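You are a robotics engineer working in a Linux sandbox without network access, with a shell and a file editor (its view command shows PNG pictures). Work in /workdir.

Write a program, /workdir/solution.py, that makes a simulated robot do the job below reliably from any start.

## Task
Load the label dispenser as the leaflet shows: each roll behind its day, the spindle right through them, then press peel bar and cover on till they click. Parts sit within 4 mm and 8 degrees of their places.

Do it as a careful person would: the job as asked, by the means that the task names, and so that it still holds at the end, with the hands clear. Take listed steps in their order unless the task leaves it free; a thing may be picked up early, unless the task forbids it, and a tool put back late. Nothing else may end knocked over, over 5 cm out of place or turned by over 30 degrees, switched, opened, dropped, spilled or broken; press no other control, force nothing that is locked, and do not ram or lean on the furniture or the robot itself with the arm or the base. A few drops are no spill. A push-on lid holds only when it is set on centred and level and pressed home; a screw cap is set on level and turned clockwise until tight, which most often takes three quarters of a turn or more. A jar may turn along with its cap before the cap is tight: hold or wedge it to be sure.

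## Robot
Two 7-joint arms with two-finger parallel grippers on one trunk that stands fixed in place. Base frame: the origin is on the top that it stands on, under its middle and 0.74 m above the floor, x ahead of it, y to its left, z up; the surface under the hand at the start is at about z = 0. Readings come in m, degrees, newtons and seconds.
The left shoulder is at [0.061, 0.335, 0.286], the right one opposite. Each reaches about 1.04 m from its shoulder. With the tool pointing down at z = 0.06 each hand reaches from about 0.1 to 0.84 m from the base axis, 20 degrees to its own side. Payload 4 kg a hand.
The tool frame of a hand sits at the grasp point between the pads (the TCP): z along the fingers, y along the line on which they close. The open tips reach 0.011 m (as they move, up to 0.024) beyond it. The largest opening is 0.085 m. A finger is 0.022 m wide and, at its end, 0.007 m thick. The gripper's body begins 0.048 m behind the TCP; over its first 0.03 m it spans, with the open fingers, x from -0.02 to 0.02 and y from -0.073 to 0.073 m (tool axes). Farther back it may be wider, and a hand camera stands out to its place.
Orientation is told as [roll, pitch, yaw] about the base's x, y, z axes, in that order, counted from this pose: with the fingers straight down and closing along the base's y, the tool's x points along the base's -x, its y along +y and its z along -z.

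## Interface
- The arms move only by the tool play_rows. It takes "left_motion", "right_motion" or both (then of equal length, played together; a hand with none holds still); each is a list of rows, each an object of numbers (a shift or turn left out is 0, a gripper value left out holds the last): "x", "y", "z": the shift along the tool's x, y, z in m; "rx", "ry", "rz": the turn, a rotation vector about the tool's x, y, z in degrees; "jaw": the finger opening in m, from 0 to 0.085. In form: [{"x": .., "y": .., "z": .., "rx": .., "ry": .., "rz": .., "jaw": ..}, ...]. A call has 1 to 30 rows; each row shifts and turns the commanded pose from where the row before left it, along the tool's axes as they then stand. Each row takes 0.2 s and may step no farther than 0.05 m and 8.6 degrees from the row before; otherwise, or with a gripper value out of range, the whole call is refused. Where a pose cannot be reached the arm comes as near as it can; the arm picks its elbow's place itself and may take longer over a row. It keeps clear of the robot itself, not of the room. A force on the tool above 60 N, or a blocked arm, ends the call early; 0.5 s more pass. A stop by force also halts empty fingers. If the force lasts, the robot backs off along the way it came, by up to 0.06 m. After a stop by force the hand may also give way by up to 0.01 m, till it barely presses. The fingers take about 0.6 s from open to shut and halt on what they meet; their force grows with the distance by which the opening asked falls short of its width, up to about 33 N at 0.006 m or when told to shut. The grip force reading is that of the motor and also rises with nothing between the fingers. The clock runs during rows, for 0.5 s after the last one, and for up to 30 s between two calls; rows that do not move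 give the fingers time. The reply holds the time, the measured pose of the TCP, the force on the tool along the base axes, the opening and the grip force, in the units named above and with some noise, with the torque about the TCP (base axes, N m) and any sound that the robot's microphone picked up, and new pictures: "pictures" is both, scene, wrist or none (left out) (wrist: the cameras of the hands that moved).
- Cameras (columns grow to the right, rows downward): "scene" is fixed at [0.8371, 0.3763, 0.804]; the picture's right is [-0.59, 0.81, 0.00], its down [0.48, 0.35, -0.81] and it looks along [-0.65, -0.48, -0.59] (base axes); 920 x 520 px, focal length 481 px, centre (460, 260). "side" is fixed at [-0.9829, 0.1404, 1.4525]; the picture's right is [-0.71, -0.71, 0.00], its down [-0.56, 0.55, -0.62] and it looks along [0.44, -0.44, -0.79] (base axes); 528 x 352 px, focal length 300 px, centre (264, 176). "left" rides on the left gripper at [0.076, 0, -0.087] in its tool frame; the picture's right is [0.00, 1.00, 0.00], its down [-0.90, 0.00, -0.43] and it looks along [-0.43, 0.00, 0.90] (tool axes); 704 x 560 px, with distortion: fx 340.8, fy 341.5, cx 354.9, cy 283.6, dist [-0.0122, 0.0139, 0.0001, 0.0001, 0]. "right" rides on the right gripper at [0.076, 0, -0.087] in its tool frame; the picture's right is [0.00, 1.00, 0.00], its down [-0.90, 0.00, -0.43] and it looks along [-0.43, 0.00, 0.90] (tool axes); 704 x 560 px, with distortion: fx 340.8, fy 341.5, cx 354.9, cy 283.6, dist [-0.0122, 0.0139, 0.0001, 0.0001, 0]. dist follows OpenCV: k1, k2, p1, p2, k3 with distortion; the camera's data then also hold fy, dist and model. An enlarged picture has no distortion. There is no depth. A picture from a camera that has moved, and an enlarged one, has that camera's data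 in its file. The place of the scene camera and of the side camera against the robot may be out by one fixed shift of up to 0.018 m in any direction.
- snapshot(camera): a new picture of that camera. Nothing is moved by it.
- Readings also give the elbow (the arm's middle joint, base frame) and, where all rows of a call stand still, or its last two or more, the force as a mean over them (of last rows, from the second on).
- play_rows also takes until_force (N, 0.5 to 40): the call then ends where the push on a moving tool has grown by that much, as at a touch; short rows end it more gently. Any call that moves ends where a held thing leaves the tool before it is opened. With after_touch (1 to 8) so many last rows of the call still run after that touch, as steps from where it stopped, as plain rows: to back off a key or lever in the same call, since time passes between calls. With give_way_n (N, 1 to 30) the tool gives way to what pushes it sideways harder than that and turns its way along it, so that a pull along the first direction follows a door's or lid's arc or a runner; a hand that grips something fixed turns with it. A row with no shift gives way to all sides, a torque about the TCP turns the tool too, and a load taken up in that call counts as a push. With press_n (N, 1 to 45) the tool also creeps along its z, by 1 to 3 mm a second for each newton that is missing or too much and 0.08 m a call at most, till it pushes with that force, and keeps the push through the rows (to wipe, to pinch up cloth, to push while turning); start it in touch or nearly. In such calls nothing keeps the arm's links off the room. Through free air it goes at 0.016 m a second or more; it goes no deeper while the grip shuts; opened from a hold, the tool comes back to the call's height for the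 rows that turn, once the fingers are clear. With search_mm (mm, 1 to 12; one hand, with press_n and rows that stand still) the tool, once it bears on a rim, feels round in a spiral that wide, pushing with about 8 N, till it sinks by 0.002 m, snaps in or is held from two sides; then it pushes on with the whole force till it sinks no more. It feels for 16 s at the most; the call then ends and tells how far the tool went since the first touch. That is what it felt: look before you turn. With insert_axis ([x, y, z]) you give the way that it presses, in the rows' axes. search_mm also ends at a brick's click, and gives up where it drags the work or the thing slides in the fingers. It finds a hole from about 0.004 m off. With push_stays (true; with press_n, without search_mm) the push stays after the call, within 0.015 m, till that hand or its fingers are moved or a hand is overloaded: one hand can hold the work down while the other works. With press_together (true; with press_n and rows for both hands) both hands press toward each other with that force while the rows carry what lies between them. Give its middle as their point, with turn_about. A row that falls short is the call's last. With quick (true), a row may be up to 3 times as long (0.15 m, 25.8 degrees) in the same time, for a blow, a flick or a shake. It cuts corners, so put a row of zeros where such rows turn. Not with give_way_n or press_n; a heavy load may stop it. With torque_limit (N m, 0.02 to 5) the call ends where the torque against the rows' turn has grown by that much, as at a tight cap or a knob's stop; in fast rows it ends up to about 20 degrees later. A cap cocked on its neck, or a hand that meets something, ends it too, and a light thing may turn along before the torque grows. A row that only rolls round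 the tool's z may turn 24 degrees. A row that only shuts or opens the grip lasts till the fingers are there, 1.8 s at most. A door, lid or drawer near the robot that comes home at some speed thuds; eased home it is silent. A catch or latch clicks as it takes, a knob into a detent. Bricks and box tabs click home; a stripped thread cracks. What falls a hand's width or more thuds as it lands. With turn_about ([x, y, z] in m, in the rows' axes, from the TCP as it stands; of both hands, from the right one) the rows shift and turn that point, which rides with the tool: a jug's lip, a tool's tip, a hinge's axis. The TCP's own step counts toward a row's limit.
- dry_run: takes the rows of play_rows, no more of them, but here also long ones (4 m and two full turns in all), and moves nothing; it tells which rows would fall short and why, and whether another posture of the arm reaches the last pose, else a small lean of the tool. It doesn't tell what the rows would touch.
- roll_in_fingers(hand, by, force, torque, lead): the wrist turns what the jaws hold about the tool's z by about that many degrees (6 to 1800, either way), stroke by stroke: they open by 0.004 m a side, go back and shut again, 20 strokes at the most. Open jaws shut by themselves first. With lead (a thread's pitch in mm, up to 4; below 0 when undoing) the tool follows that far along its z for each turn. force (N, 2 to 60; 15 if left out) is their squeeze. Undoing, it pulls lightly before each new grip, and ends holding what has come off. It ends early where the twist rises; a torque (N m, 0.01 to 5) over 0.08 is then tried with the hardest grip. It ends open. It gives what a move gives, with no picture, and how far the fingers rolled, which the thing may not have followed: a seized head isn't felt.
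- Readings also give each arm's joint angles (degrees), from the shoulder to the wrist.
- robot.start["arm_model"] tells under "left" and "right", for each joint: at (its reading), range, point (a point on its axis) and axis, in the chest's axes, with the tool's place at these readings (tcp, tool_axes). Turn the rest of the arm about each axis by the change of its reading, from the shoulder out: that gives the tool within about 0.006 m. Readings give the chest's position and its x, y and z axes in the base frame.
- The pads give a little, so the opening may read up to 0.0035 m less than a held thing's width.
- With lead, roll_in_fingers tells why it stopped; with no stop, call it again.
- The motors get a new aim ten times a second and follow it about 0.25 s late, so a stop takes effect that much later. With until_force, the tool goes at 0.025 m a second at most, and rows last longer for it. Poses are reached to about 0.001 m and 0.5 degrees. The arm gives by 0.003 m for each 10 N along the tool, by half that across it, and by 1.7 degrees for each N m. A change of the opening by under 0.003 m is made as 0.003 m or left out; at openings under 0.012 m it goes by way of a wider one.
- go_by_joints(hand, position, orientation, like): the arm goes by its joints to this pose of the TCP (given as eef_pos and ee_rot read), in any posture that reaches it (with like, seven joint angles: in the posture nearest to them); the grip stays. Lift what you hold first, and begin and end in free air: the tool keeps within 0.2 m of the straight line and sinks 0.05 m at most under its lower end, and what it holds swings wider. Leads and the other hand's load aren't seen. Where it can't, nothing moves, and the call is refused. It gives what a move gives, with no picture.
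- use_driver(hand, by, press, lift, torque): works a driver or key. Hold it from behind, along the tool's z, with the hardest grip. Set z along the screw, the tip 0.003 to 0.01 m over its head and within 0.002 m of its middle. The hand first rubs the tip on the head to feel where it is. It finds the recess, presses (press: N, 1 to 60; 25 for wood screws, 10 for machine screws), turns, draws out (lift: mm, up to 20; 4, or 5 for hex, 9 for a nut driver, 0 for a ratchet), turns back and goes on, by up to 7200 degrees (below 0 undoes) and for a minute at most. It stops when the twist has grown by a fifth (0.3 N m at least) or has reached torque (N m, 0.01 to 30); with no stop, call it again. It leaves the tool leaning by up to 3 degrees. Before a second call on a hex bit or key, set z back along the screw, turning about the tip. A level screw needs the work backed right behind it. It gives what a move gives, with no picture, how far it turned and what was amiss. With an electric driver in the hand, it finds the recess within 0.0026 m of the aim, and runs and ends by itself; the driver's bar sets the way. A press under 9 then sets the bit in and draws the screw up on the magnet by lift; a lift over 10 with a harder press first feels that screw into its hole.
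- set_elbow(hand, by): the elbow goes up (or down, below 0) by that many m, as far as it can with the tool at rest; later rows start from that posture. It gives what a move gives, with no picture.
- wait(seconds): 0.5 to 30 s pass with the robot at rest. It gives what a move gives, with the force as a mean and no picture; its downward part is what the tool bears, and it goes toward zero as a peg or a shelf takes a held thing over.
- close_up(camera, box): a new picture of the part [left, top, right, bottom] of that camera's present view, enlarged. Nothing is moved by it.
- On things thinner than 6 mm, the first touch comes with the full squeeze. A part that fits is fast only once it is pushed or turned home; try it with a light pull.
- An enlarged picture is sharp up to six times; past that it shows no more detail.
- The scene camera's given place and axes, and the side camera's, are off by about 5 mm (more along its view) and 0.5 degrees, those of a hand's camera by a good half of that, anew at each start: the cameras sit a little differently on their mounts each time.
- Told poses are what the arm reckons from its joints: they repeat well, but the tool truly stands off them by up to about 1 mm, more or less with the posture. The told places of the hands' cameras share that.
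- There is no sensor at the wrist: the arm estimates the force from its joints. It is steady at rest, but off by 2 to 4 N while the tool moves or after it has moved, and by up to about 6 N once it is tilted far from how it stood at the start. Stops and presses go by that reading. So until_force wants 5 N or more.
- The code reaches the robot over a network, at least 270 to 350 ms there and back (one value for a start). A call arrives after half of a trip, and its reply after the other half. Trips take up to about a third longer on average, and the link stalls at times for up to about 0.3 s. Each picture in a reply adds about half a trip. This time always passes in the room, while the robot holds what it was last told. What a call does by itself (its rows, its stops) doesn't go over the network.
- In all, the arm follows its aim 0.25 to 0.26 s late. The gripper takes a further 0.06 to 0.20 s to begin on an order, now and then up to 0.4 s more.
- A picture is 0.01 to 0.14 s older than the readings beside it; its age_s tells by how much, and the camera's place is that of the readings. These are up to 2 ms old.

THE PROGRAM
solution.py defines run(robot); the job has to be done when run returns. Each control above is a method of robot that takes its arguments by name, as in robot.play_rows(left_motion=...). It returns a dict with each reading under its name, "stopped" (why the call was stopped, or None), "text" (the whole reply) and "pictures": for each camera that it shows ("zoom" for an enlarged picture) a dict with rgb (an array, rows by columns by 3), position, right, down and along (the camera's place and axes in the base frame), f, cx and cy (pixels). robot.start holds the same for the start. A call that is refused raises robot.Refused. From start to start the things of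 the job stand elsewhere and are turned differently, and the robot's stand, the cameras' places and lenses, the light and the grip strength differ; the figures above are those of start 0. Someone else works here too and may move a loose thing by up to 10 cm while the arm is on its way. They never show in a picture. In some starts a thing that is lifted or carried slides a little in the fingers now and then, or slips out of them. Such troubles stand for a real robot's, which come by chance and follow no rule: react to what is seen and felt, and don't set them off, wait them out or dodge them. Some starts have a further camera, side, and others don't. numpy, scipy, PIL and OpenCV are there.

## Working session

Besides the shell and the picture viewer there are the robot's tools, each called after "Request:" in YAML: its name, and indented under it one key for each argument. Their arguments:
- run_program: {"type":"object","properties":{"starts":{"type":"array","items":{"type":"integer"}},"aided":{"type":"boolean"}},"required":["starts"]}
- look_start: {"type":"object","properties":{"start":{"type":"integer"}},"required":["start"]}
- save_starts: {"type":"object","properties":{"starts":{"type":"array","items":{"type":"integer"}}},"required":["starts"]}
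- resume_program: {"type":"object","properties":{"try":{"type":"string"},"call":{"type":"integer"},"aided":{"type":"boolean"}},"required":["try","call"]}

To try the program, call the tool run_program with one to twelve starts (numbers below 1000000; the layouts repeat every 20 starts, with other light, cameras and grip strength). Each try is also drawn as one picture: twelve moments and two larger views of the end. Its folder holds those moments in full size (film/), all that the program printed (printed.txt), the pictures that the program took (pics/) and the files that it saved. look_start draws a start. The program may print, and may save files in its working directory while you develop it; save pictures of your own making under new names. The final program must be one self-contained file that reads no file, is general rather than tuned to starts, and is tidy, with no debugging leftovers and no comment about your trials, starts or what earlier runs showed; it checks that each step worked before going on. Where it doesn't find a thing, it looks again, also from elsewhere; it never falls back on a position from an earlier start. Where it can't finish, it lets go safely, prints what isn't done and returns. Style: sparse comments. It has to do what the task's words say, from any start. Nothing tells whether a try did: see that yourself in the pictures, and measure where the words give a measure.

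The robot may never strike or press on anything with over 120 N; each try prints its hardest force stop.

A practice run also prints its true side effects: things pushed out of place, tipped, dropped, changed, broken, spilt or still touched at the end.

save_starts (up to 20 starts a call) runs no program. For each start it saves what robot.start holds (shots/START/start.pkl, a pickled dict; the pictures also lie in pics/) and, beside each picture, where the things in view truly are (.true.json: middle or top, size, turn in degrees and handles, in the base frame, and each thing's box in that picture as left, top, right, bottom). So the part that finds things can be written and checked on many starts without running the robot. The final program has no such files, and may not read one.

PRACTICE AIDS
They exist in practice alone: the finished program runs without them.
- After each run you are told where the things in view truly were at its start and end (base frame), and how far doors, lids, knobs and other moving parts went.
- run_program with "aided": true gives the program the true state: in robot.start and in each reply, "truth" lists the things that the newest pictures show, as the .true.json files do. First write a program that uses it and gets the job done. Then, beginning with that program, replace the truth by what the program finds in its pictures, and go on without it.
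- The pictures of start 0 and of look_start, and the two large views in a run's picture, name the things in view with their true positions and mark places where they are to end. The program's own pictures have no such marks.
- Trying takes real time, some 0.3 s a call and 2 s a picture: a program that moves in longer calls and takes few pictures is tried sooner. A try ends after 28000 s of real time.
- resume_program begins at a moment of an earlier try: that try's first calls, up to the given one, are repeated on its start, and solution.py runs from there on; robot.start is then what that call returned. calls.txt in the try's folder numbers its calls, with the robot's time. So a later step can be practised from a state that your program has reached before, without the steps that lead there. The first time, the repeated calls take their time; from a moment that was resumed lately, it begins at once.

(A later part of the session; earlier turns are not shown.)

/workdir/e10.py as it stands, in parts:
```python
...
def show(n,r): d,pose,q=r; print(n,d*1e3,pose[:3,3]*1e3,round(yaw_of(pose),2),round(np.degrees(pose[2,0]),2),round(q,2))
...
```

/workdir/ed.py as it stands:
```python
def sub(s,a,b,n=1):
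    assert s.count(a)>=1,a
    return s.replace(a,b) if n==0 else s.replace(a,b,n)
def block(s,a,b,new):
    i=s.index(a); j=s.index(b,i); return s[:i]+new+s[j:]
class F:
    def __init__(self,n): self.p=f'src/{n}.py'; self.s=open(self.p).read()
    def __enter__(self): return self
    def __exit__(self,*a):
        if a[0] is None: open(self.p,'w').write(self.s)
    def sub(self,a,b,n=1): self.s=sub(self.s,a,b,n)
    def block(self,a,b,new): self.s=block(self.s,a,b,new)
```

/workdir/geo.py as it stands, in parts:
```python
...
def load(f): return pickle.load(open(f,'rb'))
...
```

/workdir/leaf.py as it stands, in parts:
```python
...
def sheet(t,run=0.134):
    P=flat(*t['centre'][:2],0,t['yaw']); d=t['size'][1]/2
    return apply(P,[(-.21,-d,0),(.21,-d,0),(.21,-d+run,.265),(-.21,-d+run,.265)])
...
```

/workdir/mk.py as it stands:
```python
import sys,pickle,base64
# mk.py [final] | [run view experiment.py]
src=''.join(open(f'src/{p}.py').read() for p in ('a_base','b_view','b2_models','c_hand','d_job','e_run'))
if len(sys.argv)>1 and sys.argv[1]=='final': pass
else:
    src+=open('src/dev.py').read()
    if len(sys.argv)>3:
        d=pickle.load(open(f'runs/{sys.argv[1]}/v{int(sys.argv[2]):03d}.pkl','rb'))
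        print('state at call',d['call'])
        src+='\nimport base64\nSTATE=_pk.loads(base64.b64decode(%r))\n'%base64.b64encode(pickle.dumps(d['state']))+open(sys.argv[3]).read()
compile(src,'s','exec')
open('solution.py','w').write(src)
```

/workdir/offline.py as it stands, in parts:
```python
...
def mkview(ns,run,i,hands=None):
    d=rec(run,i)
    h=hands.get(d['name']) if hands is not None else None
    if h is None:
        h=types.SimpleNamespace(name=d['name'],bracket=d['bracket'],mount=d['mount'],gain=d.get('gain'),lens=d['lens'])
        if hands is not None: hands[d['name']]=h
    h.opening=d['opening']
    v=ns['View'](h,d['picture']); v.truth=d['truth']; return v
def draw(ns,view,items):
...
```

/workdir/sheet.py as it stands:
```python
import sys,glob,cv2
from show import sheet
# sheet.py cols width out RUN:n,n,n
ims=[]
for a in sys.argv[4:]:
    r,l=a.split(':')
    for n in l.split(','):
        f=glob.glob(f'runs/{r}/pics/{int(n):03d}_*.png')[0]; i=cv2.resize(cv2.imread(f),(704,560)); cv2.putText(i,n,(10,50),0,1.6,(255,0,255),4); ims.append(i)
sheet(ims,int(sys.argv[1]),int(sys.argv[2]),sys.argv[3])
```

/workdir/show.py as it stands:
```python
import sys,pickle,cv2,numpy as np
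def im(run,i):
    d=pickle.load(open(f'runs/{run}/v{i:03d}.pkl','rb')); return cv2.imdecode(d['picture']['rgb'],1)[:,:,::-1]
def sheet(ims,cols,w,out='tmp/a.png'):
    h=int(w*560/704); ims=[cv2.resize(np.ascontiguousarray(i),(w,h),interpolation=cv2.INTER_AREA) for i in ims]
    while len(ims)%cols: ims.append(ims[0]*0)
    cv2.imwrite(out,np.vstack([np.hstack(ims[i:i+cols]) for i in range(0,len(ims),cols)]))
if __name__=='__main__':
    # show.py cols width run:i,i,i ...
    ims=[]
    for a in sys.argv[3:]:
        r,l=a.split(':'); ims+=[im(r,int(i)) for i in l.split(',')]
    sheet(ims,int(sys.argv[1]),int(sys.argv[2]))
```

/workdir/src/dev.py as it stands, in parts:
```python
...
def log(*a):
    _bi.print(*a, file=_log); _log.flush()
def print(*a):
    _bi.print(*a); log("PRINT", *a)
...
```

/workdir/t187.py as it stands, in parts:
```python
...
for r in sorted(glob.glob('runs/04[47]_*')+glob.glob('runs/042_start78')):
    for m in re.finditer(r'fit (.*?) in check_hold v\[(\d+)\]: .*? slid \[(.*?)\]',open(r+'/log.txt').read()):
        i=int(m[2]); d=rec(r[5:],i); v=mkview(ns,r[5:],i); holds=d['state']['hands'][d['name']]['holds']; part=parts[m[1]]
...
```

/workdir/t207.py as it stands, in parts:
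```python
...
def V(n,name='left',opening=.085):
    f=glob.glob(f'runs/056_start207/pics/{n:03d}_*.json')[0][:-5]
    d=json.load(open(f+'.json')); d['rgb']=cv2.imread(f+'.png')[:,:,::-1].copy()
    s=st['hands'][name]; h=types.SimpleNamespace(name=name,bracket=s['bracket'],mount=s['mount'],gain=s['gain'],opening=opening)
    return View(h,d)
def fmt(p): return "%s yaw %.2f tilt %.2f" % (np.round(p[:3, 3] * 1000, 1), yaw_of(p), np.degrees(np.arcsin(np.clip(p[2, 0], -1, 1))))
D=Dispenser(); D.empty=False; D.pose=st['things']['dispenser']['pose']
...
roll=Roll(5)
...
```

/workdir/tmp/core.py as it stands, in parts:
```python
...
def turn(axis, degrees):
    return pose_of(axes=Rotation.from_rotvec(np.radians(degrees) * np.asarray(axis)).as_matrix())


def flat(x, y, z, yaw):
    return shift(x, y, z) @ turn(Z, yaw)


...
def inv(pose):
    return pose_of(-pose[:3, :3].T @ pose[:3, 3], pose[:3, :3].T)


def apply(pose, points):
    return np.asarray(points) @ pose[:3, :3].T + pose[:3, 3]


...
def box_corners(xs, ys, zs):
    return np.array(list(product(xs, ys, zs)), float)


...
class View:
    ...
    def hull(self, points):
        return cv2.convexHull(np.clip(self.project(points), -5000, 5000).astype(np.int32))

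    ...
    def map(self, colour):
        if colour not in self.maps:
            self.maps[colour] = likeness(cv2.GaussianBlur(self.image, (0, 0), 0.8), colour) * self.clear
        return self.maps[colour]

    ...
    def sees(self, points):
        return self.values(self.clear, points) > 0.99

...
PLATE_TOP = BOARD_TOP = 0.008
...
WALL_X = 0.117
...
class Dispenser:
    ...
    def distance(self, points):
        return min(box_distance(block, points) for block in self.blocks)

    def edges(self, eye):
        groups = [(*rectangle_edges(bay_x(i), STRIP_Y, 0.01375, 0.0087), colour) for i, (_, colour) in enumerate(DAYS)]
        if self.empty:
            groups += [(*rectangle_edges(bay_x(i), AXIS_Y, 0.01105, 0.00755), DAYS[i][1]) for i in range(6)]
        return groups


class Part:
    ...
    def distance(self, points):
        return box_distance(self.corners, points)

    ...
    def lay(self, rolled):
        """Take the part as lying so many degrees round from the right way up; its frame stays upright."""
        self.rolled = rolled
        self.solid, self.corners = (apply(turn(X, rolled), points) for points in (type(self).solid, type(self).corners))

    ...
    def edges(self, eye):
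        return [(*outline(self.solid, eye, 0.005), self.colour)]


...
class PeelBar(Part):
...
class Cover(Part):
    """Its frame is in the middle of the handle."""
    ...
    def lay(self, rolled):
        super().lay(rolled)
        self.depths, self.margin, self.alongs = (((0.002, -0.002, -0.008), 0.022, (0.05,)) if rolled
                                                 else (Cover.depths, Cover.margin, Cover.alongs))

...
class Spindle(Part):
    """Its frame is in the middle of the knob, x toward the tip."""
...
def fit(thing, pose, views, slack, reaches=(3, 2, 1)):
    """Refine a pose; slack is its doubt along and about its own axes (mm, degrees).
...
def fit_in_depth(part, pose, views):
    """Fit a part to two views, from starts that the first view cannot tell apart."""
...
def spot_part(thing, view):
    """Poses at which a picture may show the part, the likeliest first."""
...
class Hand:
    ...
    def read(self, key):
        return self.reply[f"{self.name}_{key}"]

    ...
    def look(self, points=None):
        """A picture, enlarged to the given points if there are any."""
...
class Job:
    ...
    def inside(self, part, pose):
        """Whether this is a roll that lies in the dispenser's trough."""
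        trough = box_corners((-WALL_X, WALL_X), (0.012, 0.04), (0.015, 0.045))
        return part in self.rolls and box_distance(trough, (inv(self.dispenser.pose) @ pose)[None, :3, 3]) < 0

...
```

View /workdir/tmp/a.png

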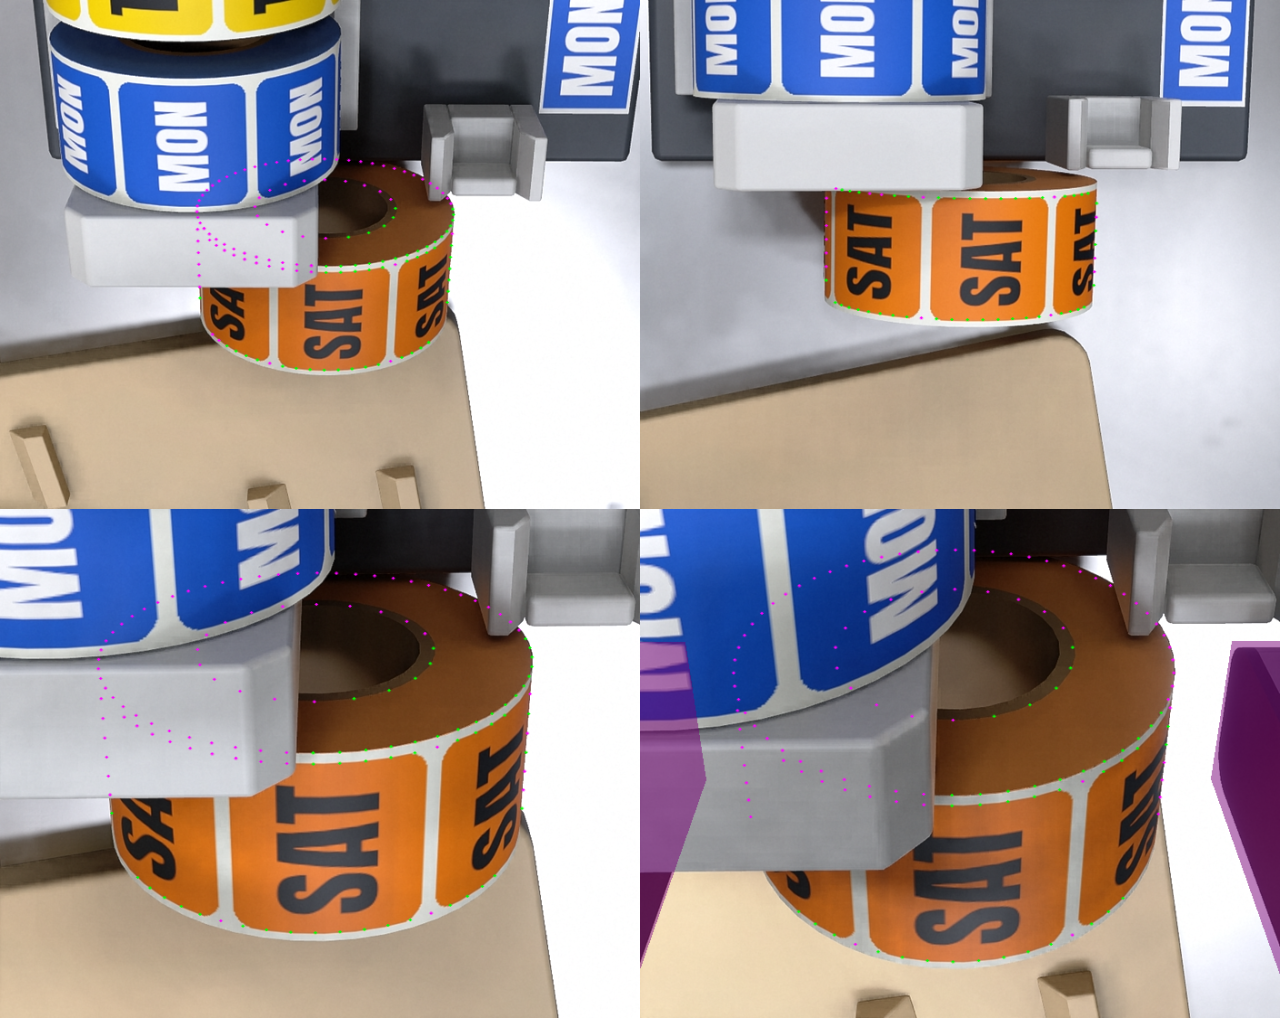

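```bash
cd /workdir && cat > tmp/p.py <<'E'
from ed import F
with F('b_view') as f:
    f.sub('''    def scale(self, point):
''','''    def hide_before(self, point, pose, box):
        """Blank out a box if the point lies behind it."""
        point, eye = (np.r_[p > box.max(0), p < box.min(0)] for p in apply(inv(pose), (point, self.eye)))
        if point.any() and not (point & eye).any():
            cv2.fillConvexPoly(self.clear, self.hull(apply(pose, box)), 0)

    def scale(self, point):
''')
with F('b2_models') as f:
    f.sub('''    width = 0.06
''','''    width = 0.06
    body = box_corners((-WALL_X, WALL_X), (0, 0.053), (-PLATE_TOP, 0.055))
''')
with F('d_job') as f:
    f.sub('''        part.in_dispenser = self.inside(part, guess)
''','''        part.in_dispenser = self.inside(part, guess)
        self.hide_dispenser(first, part, guess)
''')
    f.sub('''        part.in_dispenser = self.inside(part, pose)
        found = None, 0.0
''','''        part.in_dispenser = self.inside(part, pose)
        self.hide_dispenser(second, part, pose)
        found = None, 0.0
''')
    f.sub('''    @staticmethod
    def swing_out(''','''    def hide_dispenser(self, view, part, pose):
        """Edges of a loose part that lie behind the dispenser cannot be expected to show."""
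        if not part.in_dispenser:
            view.hide_before(apply(pose, part.corners.mean(0)), self.dispenser.pose, self.dispenser.body)

    @staticmethod
    def swing_out(''')
    f.sub('''            view = hand.look(apply(pose, part.corners))
''','''            view = hand.look(apply(pose, part.corners))
            self.hide_dispenser(view, part, pose)
''')
E
PYTHONPATH=. python3 tmp/p.py && cat > t208.py <<'E'
from t207 import *
def H(v,p): v.hide_before(p[:3,3],D.pose,D.body); return v
p=spot_part(roll,V(219))[0][0]
v=H(V(219),p); print('first',fit(roll,p,[v],roll.slack,(4,3,2,1.5))[1],[(fmt(a),round(q,2)) for a,q in spot_part(roll,v)[:2]])
vs=[v,H(V(221),p)]
p,q=fit_in_depth(roll,p,vs); print('depth',fmt(p),q)
ims=[draw(ns,v,[(roll,p)]) for v in vs]
for n in (289,291):
    v=H(V(n,opening=.068),p); p,q=fit(roll,p,[v],(2,2,1.5,0,.1,1),(4,3,2,1)); print(n,fmt(p),q); ims.append(draw(ns,v,[(roll,p)]))
sheet(ims,4,400)
E
python3 t208.py
```

```text
disp [255.3  15.5   8.1] yaw -90.06 tilt 0.00 0.7857142857142857
first 0.6944444444444444 [('[258.1 145.5  27.7] yaw 89.38 tilt 0.44', np.float64(0.67)), ('[257.8 152.9  19. ] yaw 132.63 tilt -12.89', np.float64(0.16))]
depth [258.  146.5  26.2] yaw 89.57 tilt 0.79 0.7142857142857143
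289 [257.8 146.3  26.5] yaw 89.67 tilt 0.77 0.7027027027027027
291 [257.8 146.5  26.5] yaw 89.36 tilt 0.74 0.5588235294117647
```

View /workdir/tmp/a.png

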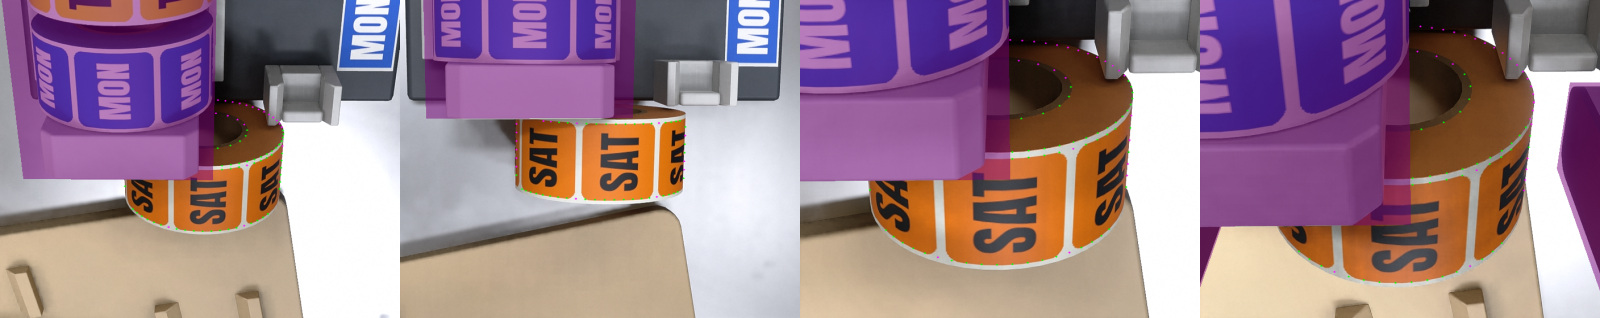

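```bash
cd /workdir && cat > t209.py <<'E'
from t207 import *
import re
parts={p.name:p for p in [*map(Roll,range(7)),PeelBar(),Cover(),Spindle()]}
n=0
for r in sorted(glob.glob('runs/0[345]*')):
    try: L=open(r+'/log.txt').read()
    except OSError: continue
    for m in re.finditer(r'fit (.*?) in (inspect|grasp) v\[(.*?)\]: \[(.*?)\] yaw (\S+) tilt (\S+) (rolled (\d+) )?q=(\S+)',L):
        if float(m[9])<.45 or m[1] not in parts: continue
        pos=np.array(m[4].split(),float)/1e3; part=parts[m[1]]
        pose=flat(*pos,float(m[5]))@turn(Y,-float(m[6]))
        part.lay(int(m[8] or 0)); part.in_dispenser=False
        for i in map(int,m[3].split(',')):
            try: d=pickle.load(open(f'{r}/v{i:03d}.pkl','rb')); dp=d['state']['things']['dispenser']['pose']
            except Exception: continue
            n+=1
            if D.distance(apply(inv(dp)@pose,part.corners))>0.06: continue
            if d['state']['things'][m[1]].get('in_dispenser') and m[2]=='grasp': continue
            v=mkview(ns,r[5:],i); pts=apply(pose,np.concatenate([g[0] for g in part.edges(apply(inv(pose),v.eye))]))
            a=v.sees(pts).sum(); v.hide_before(apply(pose,part.corners.mean(0)),dp,D.body); b=v.sees(pts).sum()
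            if b<a: print(r[5:],m[1],m[2],i,np.round(apply(inv(dp),pos)*1e3),'q',m[9],'points',a,b)
print(n)
E
timeout 550 python3 t209.py
```

```text
disp [255.3  15.5   8.1] yaw -90.06 tilt 0.00 0.7857142857142857
036_start20 peel bar inspect 77 [ -2. -28.  19.] q 0.92 points 102 87
036_start20 peel bar inspect 77 [ -1. -28.  18.] q 0.83 points 102 101
036_start20 peel bar inspect 77 [ -2. -30.  14.] q 0.67 points 102 87
036_start20 peel bar inspect 83 [ -2. -28.  18.] q 0.93 points 102 83
036_start20 peel bar inspect 83 [ -2. -29.  16.] q 0.88 points 102 85
036_start20 peel bar inspect 83 [ -1. -28.  18.] q 0.74 points 102 81
036_start20 peel bar inspect 89 [ -2. -28.  19.] q 0.93 points 102 95
036_start20 peel bar inspect 89 [ -2. -29.  16.] q 0.83 points 102 95
036_start20 peel bar inspect 89 [ -1. -28.  18.] q 0.67 points 102 95
036_start20 peel bar inspect 95 [ -2. -28.  19.] q 0.90 points 102 97
036_start20 peel bar inspect 95 [ -3. -30.  15.] q 0.78 points 102 100
036_start20 peel bar inspect 95 [ -0. -29.  17.] q 0.64 points 102 94
036_start36 peel bar inspect 86 [ -3. -29.  19.] q 0.91 points 102 96
036_start36 peel bar inspect 86 [ -0. -31.  15.] q 0.74 points 102 96
036_start36 peel bar inspect 86 [ -1. -29.  18.] q 0.67 points 102 95
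036_start36 peel bar inspect 98 [ -3. -28.  20.] q 0.90 points 102 101
036_start36 peel bar inspect 98 [ -3. -28.  19.] q 0.67 points 102 101
039_start44 Monday roll grasp 25 [-170.   24.   11.] q 0.78 points 94 77
042_start78 peel bar inspect 86 [  0. -29.  13.] q 0.85 points 102 64
042_start78 peel bar inspect 86 [  0. -30.  13.] q 0.87 points 102 71
042_start78 peel bar inspect 86 [  0. -29.  14.] q 0.70 points 102 61
044_start83 peel bar inspect 85 [  0. -30.  14.] q 0.87 points 102 61
044_start83 peel bar inspect 85 [ -0. -30.  13.] q 0.92 points 102 78
044_start83 peel bar inspect 85 [ -0. -29.  15.] q 0.69 points 102 61
046_start83 peel bar inspect 14 [ -1. -29.  13.] q 0.86 points 102 62
046_start83 peel bar inspect 14 [ -1. -30.  13.] q 0.92 points 102 74
046_start83 peel bar inspect 14 [ -1. -29.  14.] q 0.70 points 102 60
055_start185 peel bar inspect 11 [  0. -30.  14.] q 0.86 points 102 101
055_start185 peel bar inspect 11 [  0. -30.  14.] q 0.87 points 102 101
055_start185 peel bar inspect 11 [ -0. -29.  15.] q 0.66 points 102 93
2964
```

```bash
cd /workdir && cat > tmp/p.py <<'E'
from ed import F
with F('d_job') as f:
    f.sub('''        """Edges of a loose part that lie behind the dispenser cannot be expected to show."""
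        if not part.in_dispenser:
            view.hide_before(apply(pose, part.corners.mean(0)), self.dispenser.pose, self.dispenser.body)
''','''        """Edges of a loose roll that lie behind the dispenser cannot be expected to show."""
        if part in self.rolls and not part.in_dispenser:
            view.hide_before(pose[:3, 3], self.dispenser.pose, self.dispenser.body)
''')
E
PYTHONPATH=. python3 tmp/p.py && python3 mk.py final && awk 'length>125' solution.py; diff tmp/final_v7.py solution.py; python3 -m pyflakes solution.py 2>&1 | head -3
```

```text
219a220,225
>     def hide_before(self, point, pose, box):
>         """Blank out a box if the point lies behind it."""
>         point, eye = (np.r_[p > box.max(0), p < box.min(0)] for p in apply(inv(pose), (point, self.eye)))
>         if point.any() and not (point & eye).any():
>             cv2.fillConvexPoly(self.clear, self.hull(apply(pose, box)), 0)
> 
380a387
>     body = box_corners((-WALL_X, WALL_X), (0, 0.053), (-PLATE_TOP, 0.055))
1072a1080
>         self.hide_dispenser(first, part, guess)
1080a1089
>         self.hide_dispenser(second, part, pose)
1093a1103,1107
>     def hide_dispenser(self, view, part, pose):
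>         """Edges of a loose roll that lie behind the dispenser cannot be expected to show."""
>         if part in self.rolls and not part.in_dispenser:
>             view.hide_before(pose[:3, 3], self.dispenser.pose, self.dispenser.body)
> 
1221a1236
>             self.hide_dispenser(view, part, pose)
python3.13: No module named pyflakes
```

Request:
run_program:
  starts: [210,211,212,213,214,215,216,217,218,219]

```text
start 210: the program ran to its end; ended at 643 s after 325 calls; force stops 0; side effects: none; picture: runs/059_start210/film.png
truly, at the start (base frame, m): label dispenser middle [0.265, 0.054, 0.032], turned -5.0 degrees; monday label roll middle [0.247, 0.314, 0.034], turned -13.0 degrees; tuesday label roll middle [0.312, 0.213, 0.034], turned -13.0 degrees; wednesday label roll middle [0.349, 0.377, 0.034], turned -13.0 degrees; thursday label roll middle [0.235, 0.259, 0.034], turned -13.0 degrees; friday label roll middle [0.337, 0.322, 0.034], turned -13.0 degrees; saturday label roll middle [0.259, 0.369, 0.034], turned -13.0 degrees; sunday label roll middle [0.325, 0.268, 0.034], turned -13.0 degrees; roll spindle middle [0.308, -0.286, 0.021], turned -177.0 degrees; peel bar middle [0.342, -0.282, 0.023], turned -87.0 degrees; dispenser cover middle [0.409, -0.278, 0.025], turned -87.0 degrees; label dispenser leaflet middle [0.573, -0.028, 0.133], turned -91.0 degrees; roll board middle [0.289, 0.304, 0.007], turned -103.0 degrees; parts rest middle [0.367, -0.28, 0.01], turned -87.0 degrees
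truly, at the end (base frame, m): label dispenser middle [0.256, 0.023, 0.032], turned -90.0 degrees; monday label roll middle [0.282, 0.113, 0.036], turned 0.0 degrees; tuesday label roll middle [0.282, 0.084, 0.035], turned -180.0 degrees; wednesday label roll middle [0.283, 0.054, 0.035], turned -180.0 degrees; thursday label roll middle [0.283, 0.024, 0.036], turned 0.0 degrees; friday label roll middle [0.283, -0.007, 0.035], turned -180.0 degrees; saturday label roll middle [0.283, -0.037, 0.036], turned 0.0 degrees; sunday label roll middle [0.283, -0.067, 0.035], turned -180.0 degrees; roll spindle middle [0.283, 0.009, 0.034], turned -180.0 degrees; peel bar middle [0.227, 0.023, 0.023], turned -90.0 degrees; dispenser cover middle [0.283, 0.023, 0.065], turned -90.0 degrees; green t-shirt middle [0.392, -0.677, 0.044], its own corners (two of the hem, then the upper outer ends) [[0.297, -0.687, 0.005], [0.402, -0.658, 0.002], [0.312, -0.807, 0.012], [0.322, -0.617, 0.001]], the middle of its top edge [0.503, -0.71, 0.005], 12% lying open; parts rest middle [0.367, -0.28, 0.01], turned -86.0 degrees; roll board middle [0.289, 0.305, 0.007], turned -103.0 degrees
truly, parts that move: brown delivery carton back bottom flap turns from 90 (shut) to 0 (open) degrees: 0 at the start, 0 to 0 on the way, 0 at the end; brown delivery carton left bottom flap turns from 90 (shut) to 0 (open) degrees: 0 at the start, 0 to 0 on the way, 0 at the end

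start 211: the program ran to its end; ended at 656 s after 323 calls; force stops 0; side effects: none; picture: runs/059_start211/film.png
truly, at the start (base frame, m): label dispenser middle [0.28, 0.052, 0.032], turned 109.0 degrees; monday label roll middle [0.239, 0.313, 0.034], turned 1.0 degrees; tuesday label roll middle [0.327, 0.23, 0.034], turned 1.0 degrees; wednesday label roll middle [0.323, 0.398, 0.034], turned 1.0 degrees; thursday label roll middle [0.24, 0.257, 0.034], turned 1.0 degrees; friday label roll middle [0.324, 0.342, 0.034], turned 1.0 degrees; saturday label roll middle [0.238, 0.369, 0.034], turned 1.0 degrees; sunday label roll middle [0.326, 0.286, 0.034], turned 1.0 degrees; roll spindle middle [0.309, -0.288, 0.021], turned -177.0 degrees; peel bar middle [0.344, -0.284, 0.023], turned -87.0 degrees; dispenser cover middle [0.429, -0.374, 0.024], turned 91.0 degrees; label dispenser leaflet middle [0.584, -0.01, 0.133], turned -90.0 degrees; parts rest middle [0.368, -0.283, 0.01], turned -87.0 degrees; roll board middle [0.282, 0.313, 0.007], turned -89.0 degrees
truly, at the end (base frame, m): label dispenser middle [0.257, 0.031, 0.032], turned -90.0 degrees; monday label roll middle [0.283, 0.121, 0.035], turned 0.0 degrees; tuesday label roll middle [0.283, 0.092, 0.035], turned -180.0 degrees; wednesday label roll middle [0.283, 0.062, 0.035], turned -180.0 degrees; thursday label roll middle [0.284, 0.032, 0.036], turned 0.0 degrees; friday label roll middle [0.284, 0.002, 0.035], turned 0.0 degrees; saturday label roll middle [0.284, -0.028, 0.035], turned 0.0 degrees; sunday label roll middle [0.284, -0.059, 0.035], turned -180.0 degrees; roll spindle middle [0.284, 0.018, 0.034], turned -180.0 degrees; peel bar middle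 [0.228, 0.031, 0.023], turned -90.0 degrees; dispenser cover middle [0.284, 0.032, 0.065], turned 90.0 degrees; green t-shirt middle [0.392, -0.678, 0.044], its own corners (two of the hem, then the upper outer ends) [[0.297, -0.687, 0.005], [0.402, -0.658, 0.002], [0.311, -0.807, 0.012], [0.322, -0.618, 0.001]], the middle of its top edge [0.503, -0.71, 0.005], 12% lying open; parts rest middle [0.369, -0.283, 0.01], turned -87.0 degrees; roll board middle [0.283, 0.313, 0.007], turned -89.0 degrees; rinse pipe middle [0.52, 0.4, -0.155], turned -90.0 degrees
truly, parts that move: brown delivery carton back wall turns from 90 (shut) to 0 (open) degrees: 178 at the start, 178 to 178 on the way, 178 at the end; brown delivery carton back top flap turns from 90 (shut) to 0 (open) degrees: 0 at the start, 0 to 0 on the way, 0 at the end; brown delivery carton left wall turns from 90 (shut) to 0 (open) degrees: 2 at the start, 2 to 2 on the way, 2 at the end; brown delivery carton left top flap turns from 90 (shut) to 0 (open) degrees: 0 at the start, 0 to 0 on the way, 0 at the end

start 212: the program ran to its end; ended at 616 s after 319 calls; force stops 0; side effects: none; picture: runs/059_start212/film.png
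truly, at the start (base frame, m): label dispenser middle [0.274, 0.101, 0.032], turned 120.0 degrees; monday label roll middle [0.247, 0.36, 0.034], turned 0.0 degrees; tuesday label roll middle [0.333, 0.276, 0.034], turned 0.0 degrees; wednesday label roll middle [0.333, 0.444, 0.034], turned 0.0 degrees; thursday label roll middle [0.247, 0.304, 0.034], turned 0.0 degrees; friday label roll middle [0.333, 0.388, 0.034], turned 0.0 degrees; saturday label roll middle [0.247, 0.416, 0.034], turned 0.0 degrees; sunday label roll middle [0.333, 0.332, 0.034], turned 0.0 degrees; roll spindle middle [0.314, -0.202, 0.021], turned 180.0 degrees; peel bar middle [0.348, -0.2, 0.023], turned -90.0 degrees; dispenser cover middle [0.415, -0.2, 0.025], turned -90.0 degrees; label dispenser leaflet middle [0.582, 0.04, 0.133], turned -90.0 degrees; roll board middle [0.29, 0.36, 0.007], turned -90.0 degrees; parts rest middle [0.373, -0.2, 0.01], turned -90.0 degrees
truly, at the end (base frame, m): label dispenser middle [0.256, 0.09, 0.032], turned -90.0 degrees; monday label roll middle [0.283, 0.179, 0.036], turned 0.0 degrees; tuesday label roll middle [0.283, 0.149, 0.035], turned 180.0 degrees; wednesday label roll middle [0.283, 0.119, 0.035], turned 180.0 degrees; thursday label roll middle [0.283, 0.089, 0.035], turned 0.0 degrees; friday label roll middle [0.283, 0.059, 0.035], turned 0.0 degrees; saturday label roll middle [0.283, 0.029, 0.036], turned 0.0 degrees; sunday label roll middle [0.283, 0.0, 0.035], turned 180.0 degrees; roll spindle middle [0.283, 0.076, 0.034], turned 180.0 degrees; peel bar middle [0.227, 0.09, 0.023], turned -90.0 degrees; dispenser cover middle [0.283, 0.09, 0.065], turned -90.0 degrees; green t-shirt middle [0.392, -0.628, 0.044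], its own corners (two of the hem, then the upper outer ends) [[0.297, -0.637, 0.005], [0.402, -0.608, 0.002], [0.311, -0.757, 0.012], [0.322, -0.568, 0.001]], the middle of its top edge [0.503, -0.66, 0.005], 12% lying open; roll board middle [0.291, 0.36, 0.007], turned -90.0 degrees; parts rest middle [0.373, -0.2, 0.01], turned -90.0 degrees

start 213: the program ran to its end; ended at 618 s after 319 calls; force stops 0; side effects: none; picture: runs/059_start213/film.png
truly, at the start (base frame, m): label dispenser middle [0.289, 0.144, 0.032], turned -72.0 degrees; monday label roll middle [0.257, 0.416, 0.034], turned -5.0 degrees; tuesday label roll middle [0.335, 0.325, 0.034], turned -5.0 degrees; wednesday label roll middle [0.349, 0.493, 0.034], turned -5.0 degrees; thursday label roll middle [0.252, 0.36, 0.034], turned -5.0 degrees; friday label roll middle [0.345, 0.437, 0.034], turned -5.0 degrees; saturday label roll middle [0.261, 0.472, 0.034], turned -5.0 degrees; sunday label roll middle [0.34, 0.381, 0.034], turned -5.0 degrees; roll spindle middle [0.304, -0.164, 0.021], turned -177.0 degrees; peel bar middle [0.338, -0.16, 0.023], turned -87.0 degrees; dispenser cover middle [0.405, -0.157, 0.025], turned -87.0 degrees; label dispenser leaflet middle [0.583, 0.139, 0.133], turned -89.0 degrees; parts rest middle [0.363, -0.159, 0.01], turned -87.0 degrees; roll board middle [0.299, 0.413, 0.007], turned -95.0 degrees
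truly, at the end (base frame, m): label dispenser middle [0.256, 0.15, 0.032], turned -90.0 degrees; monday label roll middle [0.282, 0.24, 0.036], turned 0.0 degrees; tuesday label roll middle [0.282, 0.21, 0.035], turned -180.0 degrees; wednesday label roll middle [0.282, 0.18, 0.035], turned -180.0 degrees; thursday label roll middle [0.283, 0.15, 0.036], turned 0.0 degrees; friday label roll middle [0.283, 0.12, 0.035], turned -180.0 degrees; saturday label roll middle [0.283, 0.09, 0.035], turned 0.0 degrees; sunday label roll middle [0.283, 0.06, 0.035], turned -180.0 degrees; roll spindle middle [0.283, 0.137, 0.034], turned -180.0 degrees; peel bar middle [0.227, 0.15, 0.023], turned -90.0 degrees; dispenser cover middle [0.283, 0.151, 0.065], turned -90.0 degrees; green t-shirt middle [0.392, -0.577, 0.044], its own corners (two of the hem, then the upper outer ends) [[0.297, -0.587, 0.005], [0.402, -0.558, 0.002], [0.312, -0.707, 0.012], [0.322, -0.517, 0.001]], the middle of its top edge [0.503, -0.61, 0.005], 12% lying open; roll board middle [0.3, 0.413, 0.007], turned -95.0 degrees; label dispenser leaflet middle [0.583, 0.139, 0.133], turned -89.0 degrees; parts rest middle [0.363, -0.159, 0.01], turned -87.0 degrees

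start 214: the program ran to its end; ended at 686 s after 350 calls; force stops 0; side effects: none; picture: runs/059_start214/film.png
truly, at the start (base frame, m): label dispenser middle [0.259, 0.054, 0.032], turned -97.0 degrees; monday label roll middle [0.253, 0.312, 0.034], turned 4.0 degrees; tuesday label roll middle [0.345, 0.234, 0.034], turned 4.0 degrees; wednesday label roll middle [0.333, 0.402, 0.034], turned 4.0 degrees; thursday label roll middle [0.257, 0.256, 0.034], turned 4.0 degrees; friday label roll middle [0.337, 0.346, 0.034], turned 4.0 degrees; saturday label roll middle [0.249, 0.368, 0.034], turned 4.0 degrees; sunday label roll middle [0.341, 0.29, 0.034], turned 4.0 degrees; roll spindle middle [0.304, -0.284, 0.021], turned -174.0 degrees; peel bar middle [0.337, -0.279, 0.023], turned -84.0 degrees; dispenser cover middle [0.404, -0.272, 0.025], turned -84.0 degrees; label dispenser leaflet middle [0.541, 0.125, 0.133], turned -91.0 degrees; roll board middle [0.296, 0.315, 0.007], turned -86.0 degrees; parts rest middle [0.362, -0.276, 0.01], turned -84.0 degrees; rinse pipe middle [0.52, 0.4, -0.155], turned -90.0 degrees
truly, at the end (base frame, m): label dispenser middle [0.256, 0.03, 0.032], turned -90.0 degrees; monday label roll middle [0.283, 0.121, 0.035], turned 0.0 degrees; tuesday label roll middle [0.283, 0.09, 0.035], turned 179.0 degrees; wednesday label roll middle [0.283, 0.061, 0.035], turned 179.0 degrees; thursday label roll middle [0.283, 0.031, 0.036], turned 0.0 degrees; friday label roll middle [0.282, 0.0, 0.035], turned 179.0 degrees; saturday label roll middle [0.282, -0.03, 0.035], turned 0.0 degrees; sunday label roll middle [0.282, -0.059, 0.035], turned 179.0 degrees; roll spindle middle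 [0.283, 0.016, 0.034], turned 180.0 degrees; peel bar middle [0.227, 0.03, 0.023], turned -91.0 degrees; dispenser cover middle [0.283, 0.03, 0.065], turned -90.0 degrees; green t-shirt middle [0.392, -0.678, 0.044], its own corners (two of the hem, then the upper outer ends) [[0.297, -0.687, 0.005], [0.402, -0.658, 0.002], [0.311, -0.807, 0.012], [0.322, -0.618, 0.001]], the middle of its top edge [0.503, -0.71, 0.005], 12% lying open; parts rest middle [0.362, -0.276, 0.01], turned -84.0 degrees; roll board middle [0.296, 0.315, 0.007], turned -86.0 degrees; label dispenser leaflet middle [0.541, 0.125, 0.133], turned -91.0 degrees; rinse pipe middle [0.52, 0.4, -0.155], turned -90.0 degrees
truly, parts that move: brown delivery carton back wall turns from 90 (shut) to 0 (open) degrees: 178 at the start, 178 to 178 on the way, 178 at the end; brown delivery carton back bottom flap turns from 90 (shut) to 0 (open) degrees: 0 at the start, 0 to 0 on the way, 0 at the end; brown delivery carton left wall turns from 90 (shut) to 0 (open) degrees: 2 at the start, 2 to 2 on the way, 2 at the end; brown delivery carton left bottom flap turns from 90 (shut) to 0 (open) degrees: 0 at the start, 0 to 0 on the way, 0 at the end
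peel bar: it slipped out of the fingers
cover: it slipped out of the fingers

start 215: the program ran to its end; ended at 649 s after 322 calls; force stops 0; side effects: none; picture: runs/059_start215/film.png
truly, at the start (base frame, m): label dispenser middle [0.276, 0.034, 0.032], turned 103.0 degrees; monday label roll middle [0.248, 0.312, 0.034], turned 1.0 degrees; tuesday label roll middle [0.336, 0.23, 0.034], turned 1.0 degrees; wednesday label roll middle [0.333, 0.398, 0.034], turned 1.0 degrees; thursday label roll middle [0.249, 0.256, 0.034], turned 1.0 degrees; friday label roll middle [0.334, 0.342, 0.034], turned 1.0 degrees; saturday label roll middle [0.247, 0.368, 0.034], turned 1.0 degrees; sunday label roll middle [0.335, 0.286, 0.034], turned 1.0 degrees; roll spindle middle [0.306, -0.305, 0.021], turned 178.0 degrees; peel bar middle [0.341, -0.304, 0.023], turned -92.0 degrees; dispenser cover middle [0.399, -0.318, 0.025], turned 92.0 degrees; label dispenser leaflet middle [0.574, 0.018, 0.133], turned -91.0 degrees; parts rest middle [0.366, -0.305, 0.01], turned -92.0 degrees; roll board middle [0.291, 0.313, 0.007], turned -89.0 degrees
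truly, at the end (base frame, m): label dispenser middle [0.255, 0.036, 0.032], turned -90.0 degrees; monday label roll middle [0.283, 0.126, 0.036], turned 0.0 degrees; tuesday label roll middle [0.283, 0.095, 0.035], turned 180.0 degrees; wednesday label roll middle [0.282, 0.066, 0.035], turned 180.0 degrees; thursday label roll middle [0.282, 0.035, 0.036], turned 0.0 degrees; friday label roll middle [0.282, 0.006, 0.035], turned 180.0 degrees; saturday label roll middle [0.282, -0.024, 0.035], turned 0.0 degrees; sunday label roll middle [0.282, -0.054, 0.035], turned 0.0 degrees; roll spindle middle [0.282, 0.022, 0.034], turned 180.0 degrees; peel bar middle [0.226, 0.036, 0.023], turned -90.0 degrees; dispenser cover middle [0.282, 0.036, 0.065], turned 90.0 degrees; parts rest middle [0.366, -0.305, 0.01], turned -92.0 degrees; green t-shirt middle [0.392, -0.677, 0.044], its own corners (two of the hem, then the upper outer ends) [[0.297, -0.687, 0.005], [0.402, -0.658, 0.002], [0.312, -0.807, 0.012], [0.322, -0.617, 0.001]], the middle of its top edge [0.503, -0.71, 0.005], 12% lying open; roll board middle [0.293, 0.313, 0.007], turned -89.0 degrees
truly, parts that move: brown delivery carton back wall turns from 90 (shut) to 0 (open) degrees: 178 at the start, 178 to 178 on the way, 178 at the end; brown delivery carton back bottom flap turns from 90 (shut) to 0 (open) degrees: 0 at the start, 0 to 0 on the way, 0 at the end; brown delivery carton left wall turns from 90 (shut) to 0 (open) degrees: 2 at the start, 2 to 2 on the way, 2 at the end; brown delivery carton left bottom flap turns from 90 (shut) to 0 (open) degrees: 0 at the start, 0 to 0 on the way, 0 at the end

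start 216: the program ran to its end; ended at 638 s after 316 calls; force stops 0; side effects: none; picture: runs/059_start216/film.png
truly, at the start (base frame, m): label dispenser middle [0.251, -0.065, 0.032], turned -103.0 degrees; monday label roll middle [0.246, 0.214, 0.034], turned 2.0 degrees; tuesday label roll middle [0.335, 0.133, 0.034], turned 2.0 degrees; wednesday label roll middle [0.329, 0.301, 0.034], turned 2.0 degrees; thursday label roll middle [0.248, 0.158, 0.034], turned 2.0 degrees; friday label roll middle [0.331, 0.245, 0.034], turned 2.0 degrees; saturday label roll middle [0.244, 0.27, 0.034], turned 2.0 degrees; sunday label roll middle [0.333, 0.189, 0.034], turned 2.0 degrees; roll spindle middle [0.309, -0.399, 0.021], turned 178.0 degrees; peel bar middle [0.344, -0.398, 0.023], turned -92.0 degrees; dispenser cover middle [0.411, -0.4, 0.025], turned -92.0 degrees; label dispenser leaflet middle [0.542, 0.0, 0.133], turned -102.0 degrees; parts rest middle [0.369, -0.398, 0.01], turned -92.0 degrees; roll board middle [0.289, 0.215, 0.007], turned -88.0 degrees
truly, at the end (base frame, m): label dispenser middle [0.255, -0.065, 0.032], turned -90.0 degrees; monday label roll middle [0.283, 0.026, 0.036], turned 0.0 degrees; tuesday label roll middle [0.283, -0.005, 0.035], turned 180.0 degrees; wednesday label roll middle [0.282, -0.034, 0.035], turned 180.0 degrees; thursday label roll middle [0.282, -0.065, 0.035], turned 0.0 degrees; friday label roll middle [0.282, -0.095, 0.035], turned 180.0 degrees; saturday label roll middle [0.282, -0.124, 0.036], turned 0.0 degrees; sunday label roll middle [0.282, -0.155, 0.035], turned 0.0 degrees; roll spindle middle [0.282, -0.079, 0.034], turned 180.0 degrees; peel bar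 middle [0.226, -0.065, 0.023], turned -90.0 degrees; dispenser cover middle [0.282, -0.065, 0.065], turned -90.0 degrees; parts rest middle [0.369, -0.398, 0.01], turned -92.0 degrees; roll board middle [0.289, 0.215, 0.007], turned -88.0 degrees; green t-shirt middle [0.392, -0.778, 0.044], its own corners (two of the hem, then the upper outer ends) [[0.297, -0.787, 0.005], [0.402, -0.758, 0.002], [0.311, -0.907, 0.012], [0.322, -0.718, 0.001]], the middle of its top edge [0.503, -0.81, 0.005], 12% lying open

start 217: the program ran to its end; ended at 620 s after 318 calls; force stops 0; side effects: none; picture: runs/059_start217/film.png
truly, at the start (base frame, m): label dispenser middle [0.268, -0.011, 0.032], turned 7.0 degrees; monday label roll middle [0.236, 0.3, 0.034], turned 4.0 degrees; tuesday label roll middle [0.328, 0.222, 0.034], turned 4.0 degrees; wednesday label roll middle [0.317, 0.389, 0.034], turned 4.0 degrees; thursday label roll middle [0.24, 0.244, 0.034], turned 4.0 degrees; friday label roll middle [0.32, 0.333, 0.034], turned 4.0 degrees; saturday label roll middle [0.233, 0.356, 0.034], turned 4.0 degrees; sunday label roll middle [0.324, 0.278, 0.034], turned 4.0 degrees; roll spindle middle [0.307, -0.264, 0.021], turned -178.0 degrees; peel bar middle [0.341, -0.26, 0.023], turned -88.0 degrees; dispenser cover middle [0.408, -0.258, 0.025], turned -88.0 degrees; label dispenser leaflet middle [0.574, 0.042, 0.133], turned -93.0 degrees; roll board middle [0.279, 0.303, 0.007], turned -86.0 degrees; parts rest middle [0.366, -0.26, 0.01], turned -88.0 degrees; rinse pipe middle [0.52, 0.4, -0.155], turned -90.0 degrees; pipe rest middle [0.52, 0.4, -0.173], turned -90.0 degrees
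truly, at the end (base frame, m): label dispenser middle [0.256, 0.027, 0.032], turned -90.0 degrees; monday label roll middle [0.283, 0.117, 0.036], turned 0.0 degrees; tuesday label roll middle [0.283, 0.088, 0.035], turned 180.0 degrees; wednesday label roll middle [0.283, 0.057, 0.035], turned 180.0 degrees; thursday label roll middle [0.283, 0.027, 0.036], turned 0.0 degrees; friday label roll middle [0.283, -0.003, 0.035], turned 180.0 degrees; saturday label roll middle [0.283, -0.033, 0.035], turned 0.0 degrees; sunday label roll middle [0.283, -0.063, 0.035], turned 180.0 degrees; roll spindle middle [0.284, 0.013, 0.034], turned -180.0 degrees; peel bar middle [0.227, 0.027, 0.023], turned -90.0 degrees; dispenser cover middle [0.283, 0.027, 0.065], turned -90.0 degrees; green t-shirt middle [0.392, -0.678, 0.044], its own corners (two of the hem, then the upper outer ends) [[0.297, -0.687, 0.005], [0.402, -0.658, 0.002], [0.311, -0.807, 0.012], [0.322, -0.618, 0.001]], the middle of its top edge [0.503, -0.71, 0.005], 12% lying open; parts rest middle [0.366, -0.26, 0.01], turned -88.0 degrees; roll board middle [0.279, 0.303, 0.007], turned -86.0 degrees; rinse pipe middle [0.52, 0.4, -0.155], turned -90.0 degrees
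truly, parts that move: brown delivery carton back wall turns from 90 (shut) to 0 (open) degrees: 178 at the start, 178 to 178 on the way, 178 at the end; brown delivery carton back bottom flap turns from 90 (shut) to 0 (open) degrees: 0 at the start, 0 to 0 on the way, 0 at the end; brown delivery carton left wall turns from 90 (shut) to 0 (open) degrees: 2 at the start, 2 to 2 on the way, 2 at the end; brown delivery carton left bottom flap turns from 90 (shut) to 0 (open) degrees: 0 at the start, 0 to 0 on the way, 0 at the end

start 218: the program ran to its end; ended at 641 s after 323 calls; force stops 0; side effects: none; picture: runs/059_start218/film.png
truly, at the start (base frame, m): label dispenser middle [0.257, 0.055, 0.032], turned -136.0 degrees; monday label roll middle [0.245, 0.306, 0.034], turned 1.0 degrees; tuesday label roll middle [0.332, 0.224, 0.034], turned 1.0 degrees; wednesday label roll middle [0.329, 0.392, 0.034], turned 1.0 degrees; thursday label roll middle [0.245, 0.25, 0.034], turned 1.0 degrees; friday label roll middle [0.33, 0.336, 0.034], turned 1.0 degrees; saturday label roll middle [0.244, 0.362, 0.034], turned 1.0 degrees; sunday label roll middle [0.331, 0.28, 0.034], turned 1.0 degrees; roll spindle middle [0.316, -0.272, 0.021], turned 180.0 degrees; peel bar middle [0.35, -0.27, 0.023], turned -90.0 degrees; dispenser cover middle [0.417, -0.27, 0.025], turned -90.0 degrees; label dispenser leaflet middle [0.571, 0.118, 0.133], turned -97.0 degrees; roll board middle [0.288, 0.307, 0.007], turned -89.0 degrees; parts rest middle [0.375, -0.27, 0.01], turned -90.0 degrees
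truly, at the end (base frame, m): label dispenser middle [0.255, 0.031, 0.032], turned -90.0 degrees; monday label roll middle [0.282, 0.12, 0.036], turned 0.0 degrees; tuesday label roll middle [0.282, 0.09, 0.035], turned 180.0 degrees; wednesday label roll middle [0.282, 0.06, 0.035], turned 180.0 degrees; thursday label roll middle [0.282, 0.03, 0.035], turned 0.0 degrees; friday label roll middle [0.282, 0.0, 0.035], turned 0.0 degrees; saturday label roll middle [0.282, -0.03, 0.035], turned 0.0 degrees; sunday label roll middle [0.282, -0.06, 0.035], turned 0.0 degrees; roll spindle middle [0.282, 0.017, 0.034], turned 180.0 degrees; peel bar middle [0.226, 0.031, 0.023], turned -90.0 degrees; dispenser cover middle [0.282, 0.031, 0.065], turned -90.0 degrees; green t-shirt middle [0.392, -0.678, 0.044], its own corners (two of the hem, then the upper outer ends) [[0.297, -0.687, 0.005], [0.402, -0.658, 0.002], [0.311, -0.807, 0.012], [0.322, -0.618, 0.001]], the middle of its top edge [0.503, -0.71, 0.005], 12% lying open; parts rest middle [0.375, -0.27, 0.01], turned -90.0 degrees; roll board middle [0.29, 0.307, 0.007], turned -89.0 degrees; label dispenser leaflet middle [0.571, 0.118, 0.133], turned -97.0 degrees

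start 219: the program ran to its end; ended at 618 s after 313 calls; force stops 0; side effects: none; picture: runs/059_start219/film.png
truly, at the start (base frame, m): label dispenser middle [0.277, -0.017, 0.032], turned -123.0 degrees; monday label roll middle [0.25, 0.269, 0.034], turned -2.0 degrees; tuesday label roll middle [0.333, 0.182, 0.034], turned -2.0 degrees; wednesday label roll middle [0.339, 0.35, 0.034], turned -2.0 degrees; thursday label roll middle [0.248, 0.213, 0.034], turned -2.0 degrees; friday label roll middle [0.337, 0.294, 0.034], turned -2.0 degrees; saturday label roll middle [0.252, 0.325, 0.034], turned -2.0 degrees; sunday label roll middle [0.335, 0.238, 0.034], turned -2.0 degrees; roll spindle middle [0.316, -0.322, 0.021], turned 180.0 degrees; peel bar middle [0.35, -0.32, 0.023], turned -90.0 degrees; dispenser cover middle [0.417, -0.32, 0.025], turned -90.0 degrees; label dispenser leaflet middle [0.576, 0.068, 0.133], turned -94.0 degrees; roll board middle [0.293, 0.268, 0.007], turned -92.0 degrees; parts rest middle [0.375, -0.32, 0.01], turned -90.0 degrees
truly, at the end (base frame, m): label dispenser middle [0.255, -0.015, 0.032], turned -90.0 degrees; monday label roll middle [0.283, 0.074, 0.036], turned 0.0 degrees; tuesday label roll middle [0.283, 0.044, 0.035], turned 179.0 degrees; wednesday label roll middle [0.282, 0.014, 0.035], turned 54.0 degrees; thursday label roll middle [0.282, -0.016, 0.036], turned 0.0 degrees; friday label roll middle [0.282, -0.046, 0.035], turned 180.0 degrees; saturday label roll middle [0.282, -0.075, 0.036], turned 0.0 degrees; sunday label roll middle [0.282, -0.105, 0.035], turned 180.0 degrees; roll spindle middle [0.282, -0.029, 0.034], turned 180.0 degrees; peel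 bar middle [0.226, -0.015, 0.023], turned -90.0 degrees; dispenser cover middle [0.282, -0.015, 0.065], turned -90.0 degrees; parts rest middle [0.375, -0.32, 0.01], turned -90.0 degrees; green t-shirt middle [0.392, -0.728, 0.044], its own corners (two of the hem, then the upper outer ends) [[0.297, -0.737, 0.005], [0.402, -0.708, 0.002], [0.311, -0.857, 0.012], [0.322, -0.668, 0.001]], the middle of its top edge [0.503, -0.76, 0.005], 12% lying open; roll board middle [0.294, 0.268, 0.007], turned -92.0 degrees; label dispenser leaflet middle [0.576, 0.068, 0.133], turned -94.0 degrees
```

```bash
cd /workdir && for s in 219 214; do ls runs/059_start$s/pics | grep png | tail -32 | tr '\n' ' '; echo; done; L=""; for s in 210 211 212 213 214 215 216 217 218 219; do L="$L 059_start$s:$(ls runs/059_start$s/pics | grep png | tail -1 | cut -c1-3)"; done; python3 sheet.py 5 320 tmp/a.png $L; python3 sheet.py 2 704 tmp/b.png 059_start219:$(ls runs/059_start219/pics | grep png | tail -7 | head -1 | cut -c1-3),$(ls runs/059_start219/pics | grep png | tail -1 | cut -c1-3)
```

```text
219_zoom.png 222_zoom.png 224_zoom.png 227_zoom.png 229_zoom.png 235_left.png 242_zoom.png 245_zoom.png 247_zoom.png 250_zoom.png 252_zoom.png 254_zoom.png 258_zoom.png 260_right.png 267_left.png 269_left.png 271_left.png 274_left.png 294_right.png 299_right.png 301_zoom.png 303_zoom.png 307_zoom.png 309_right.png 316_right.png 330_zoom.png 332_zoom.png 334_zoom.png 338_right.png 340_right.png 348_right.png 357_zoom.png 
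252_zoom.png 254_zoom.png 257_zoom.png 259_zoom.png 267_left.png 269_left.png 271_left.png 273_left.png 298_right.png 303_right.png 305_zoom.png 307_zoom.png 310_zoom.png 312_zoom.png 322_zoom.png 324_zoom.png 326_zoom.png 329_zoom.png 331_zoom.png 339_right.png 353_zoom.png 355_zoom.png 357_zoom.png 361_right.png 363_right.png 369_zoom.png 372_zoom.png 374_zoom.png 378_right.png 380_right.png 387_right.png 397_zoom.png 
```

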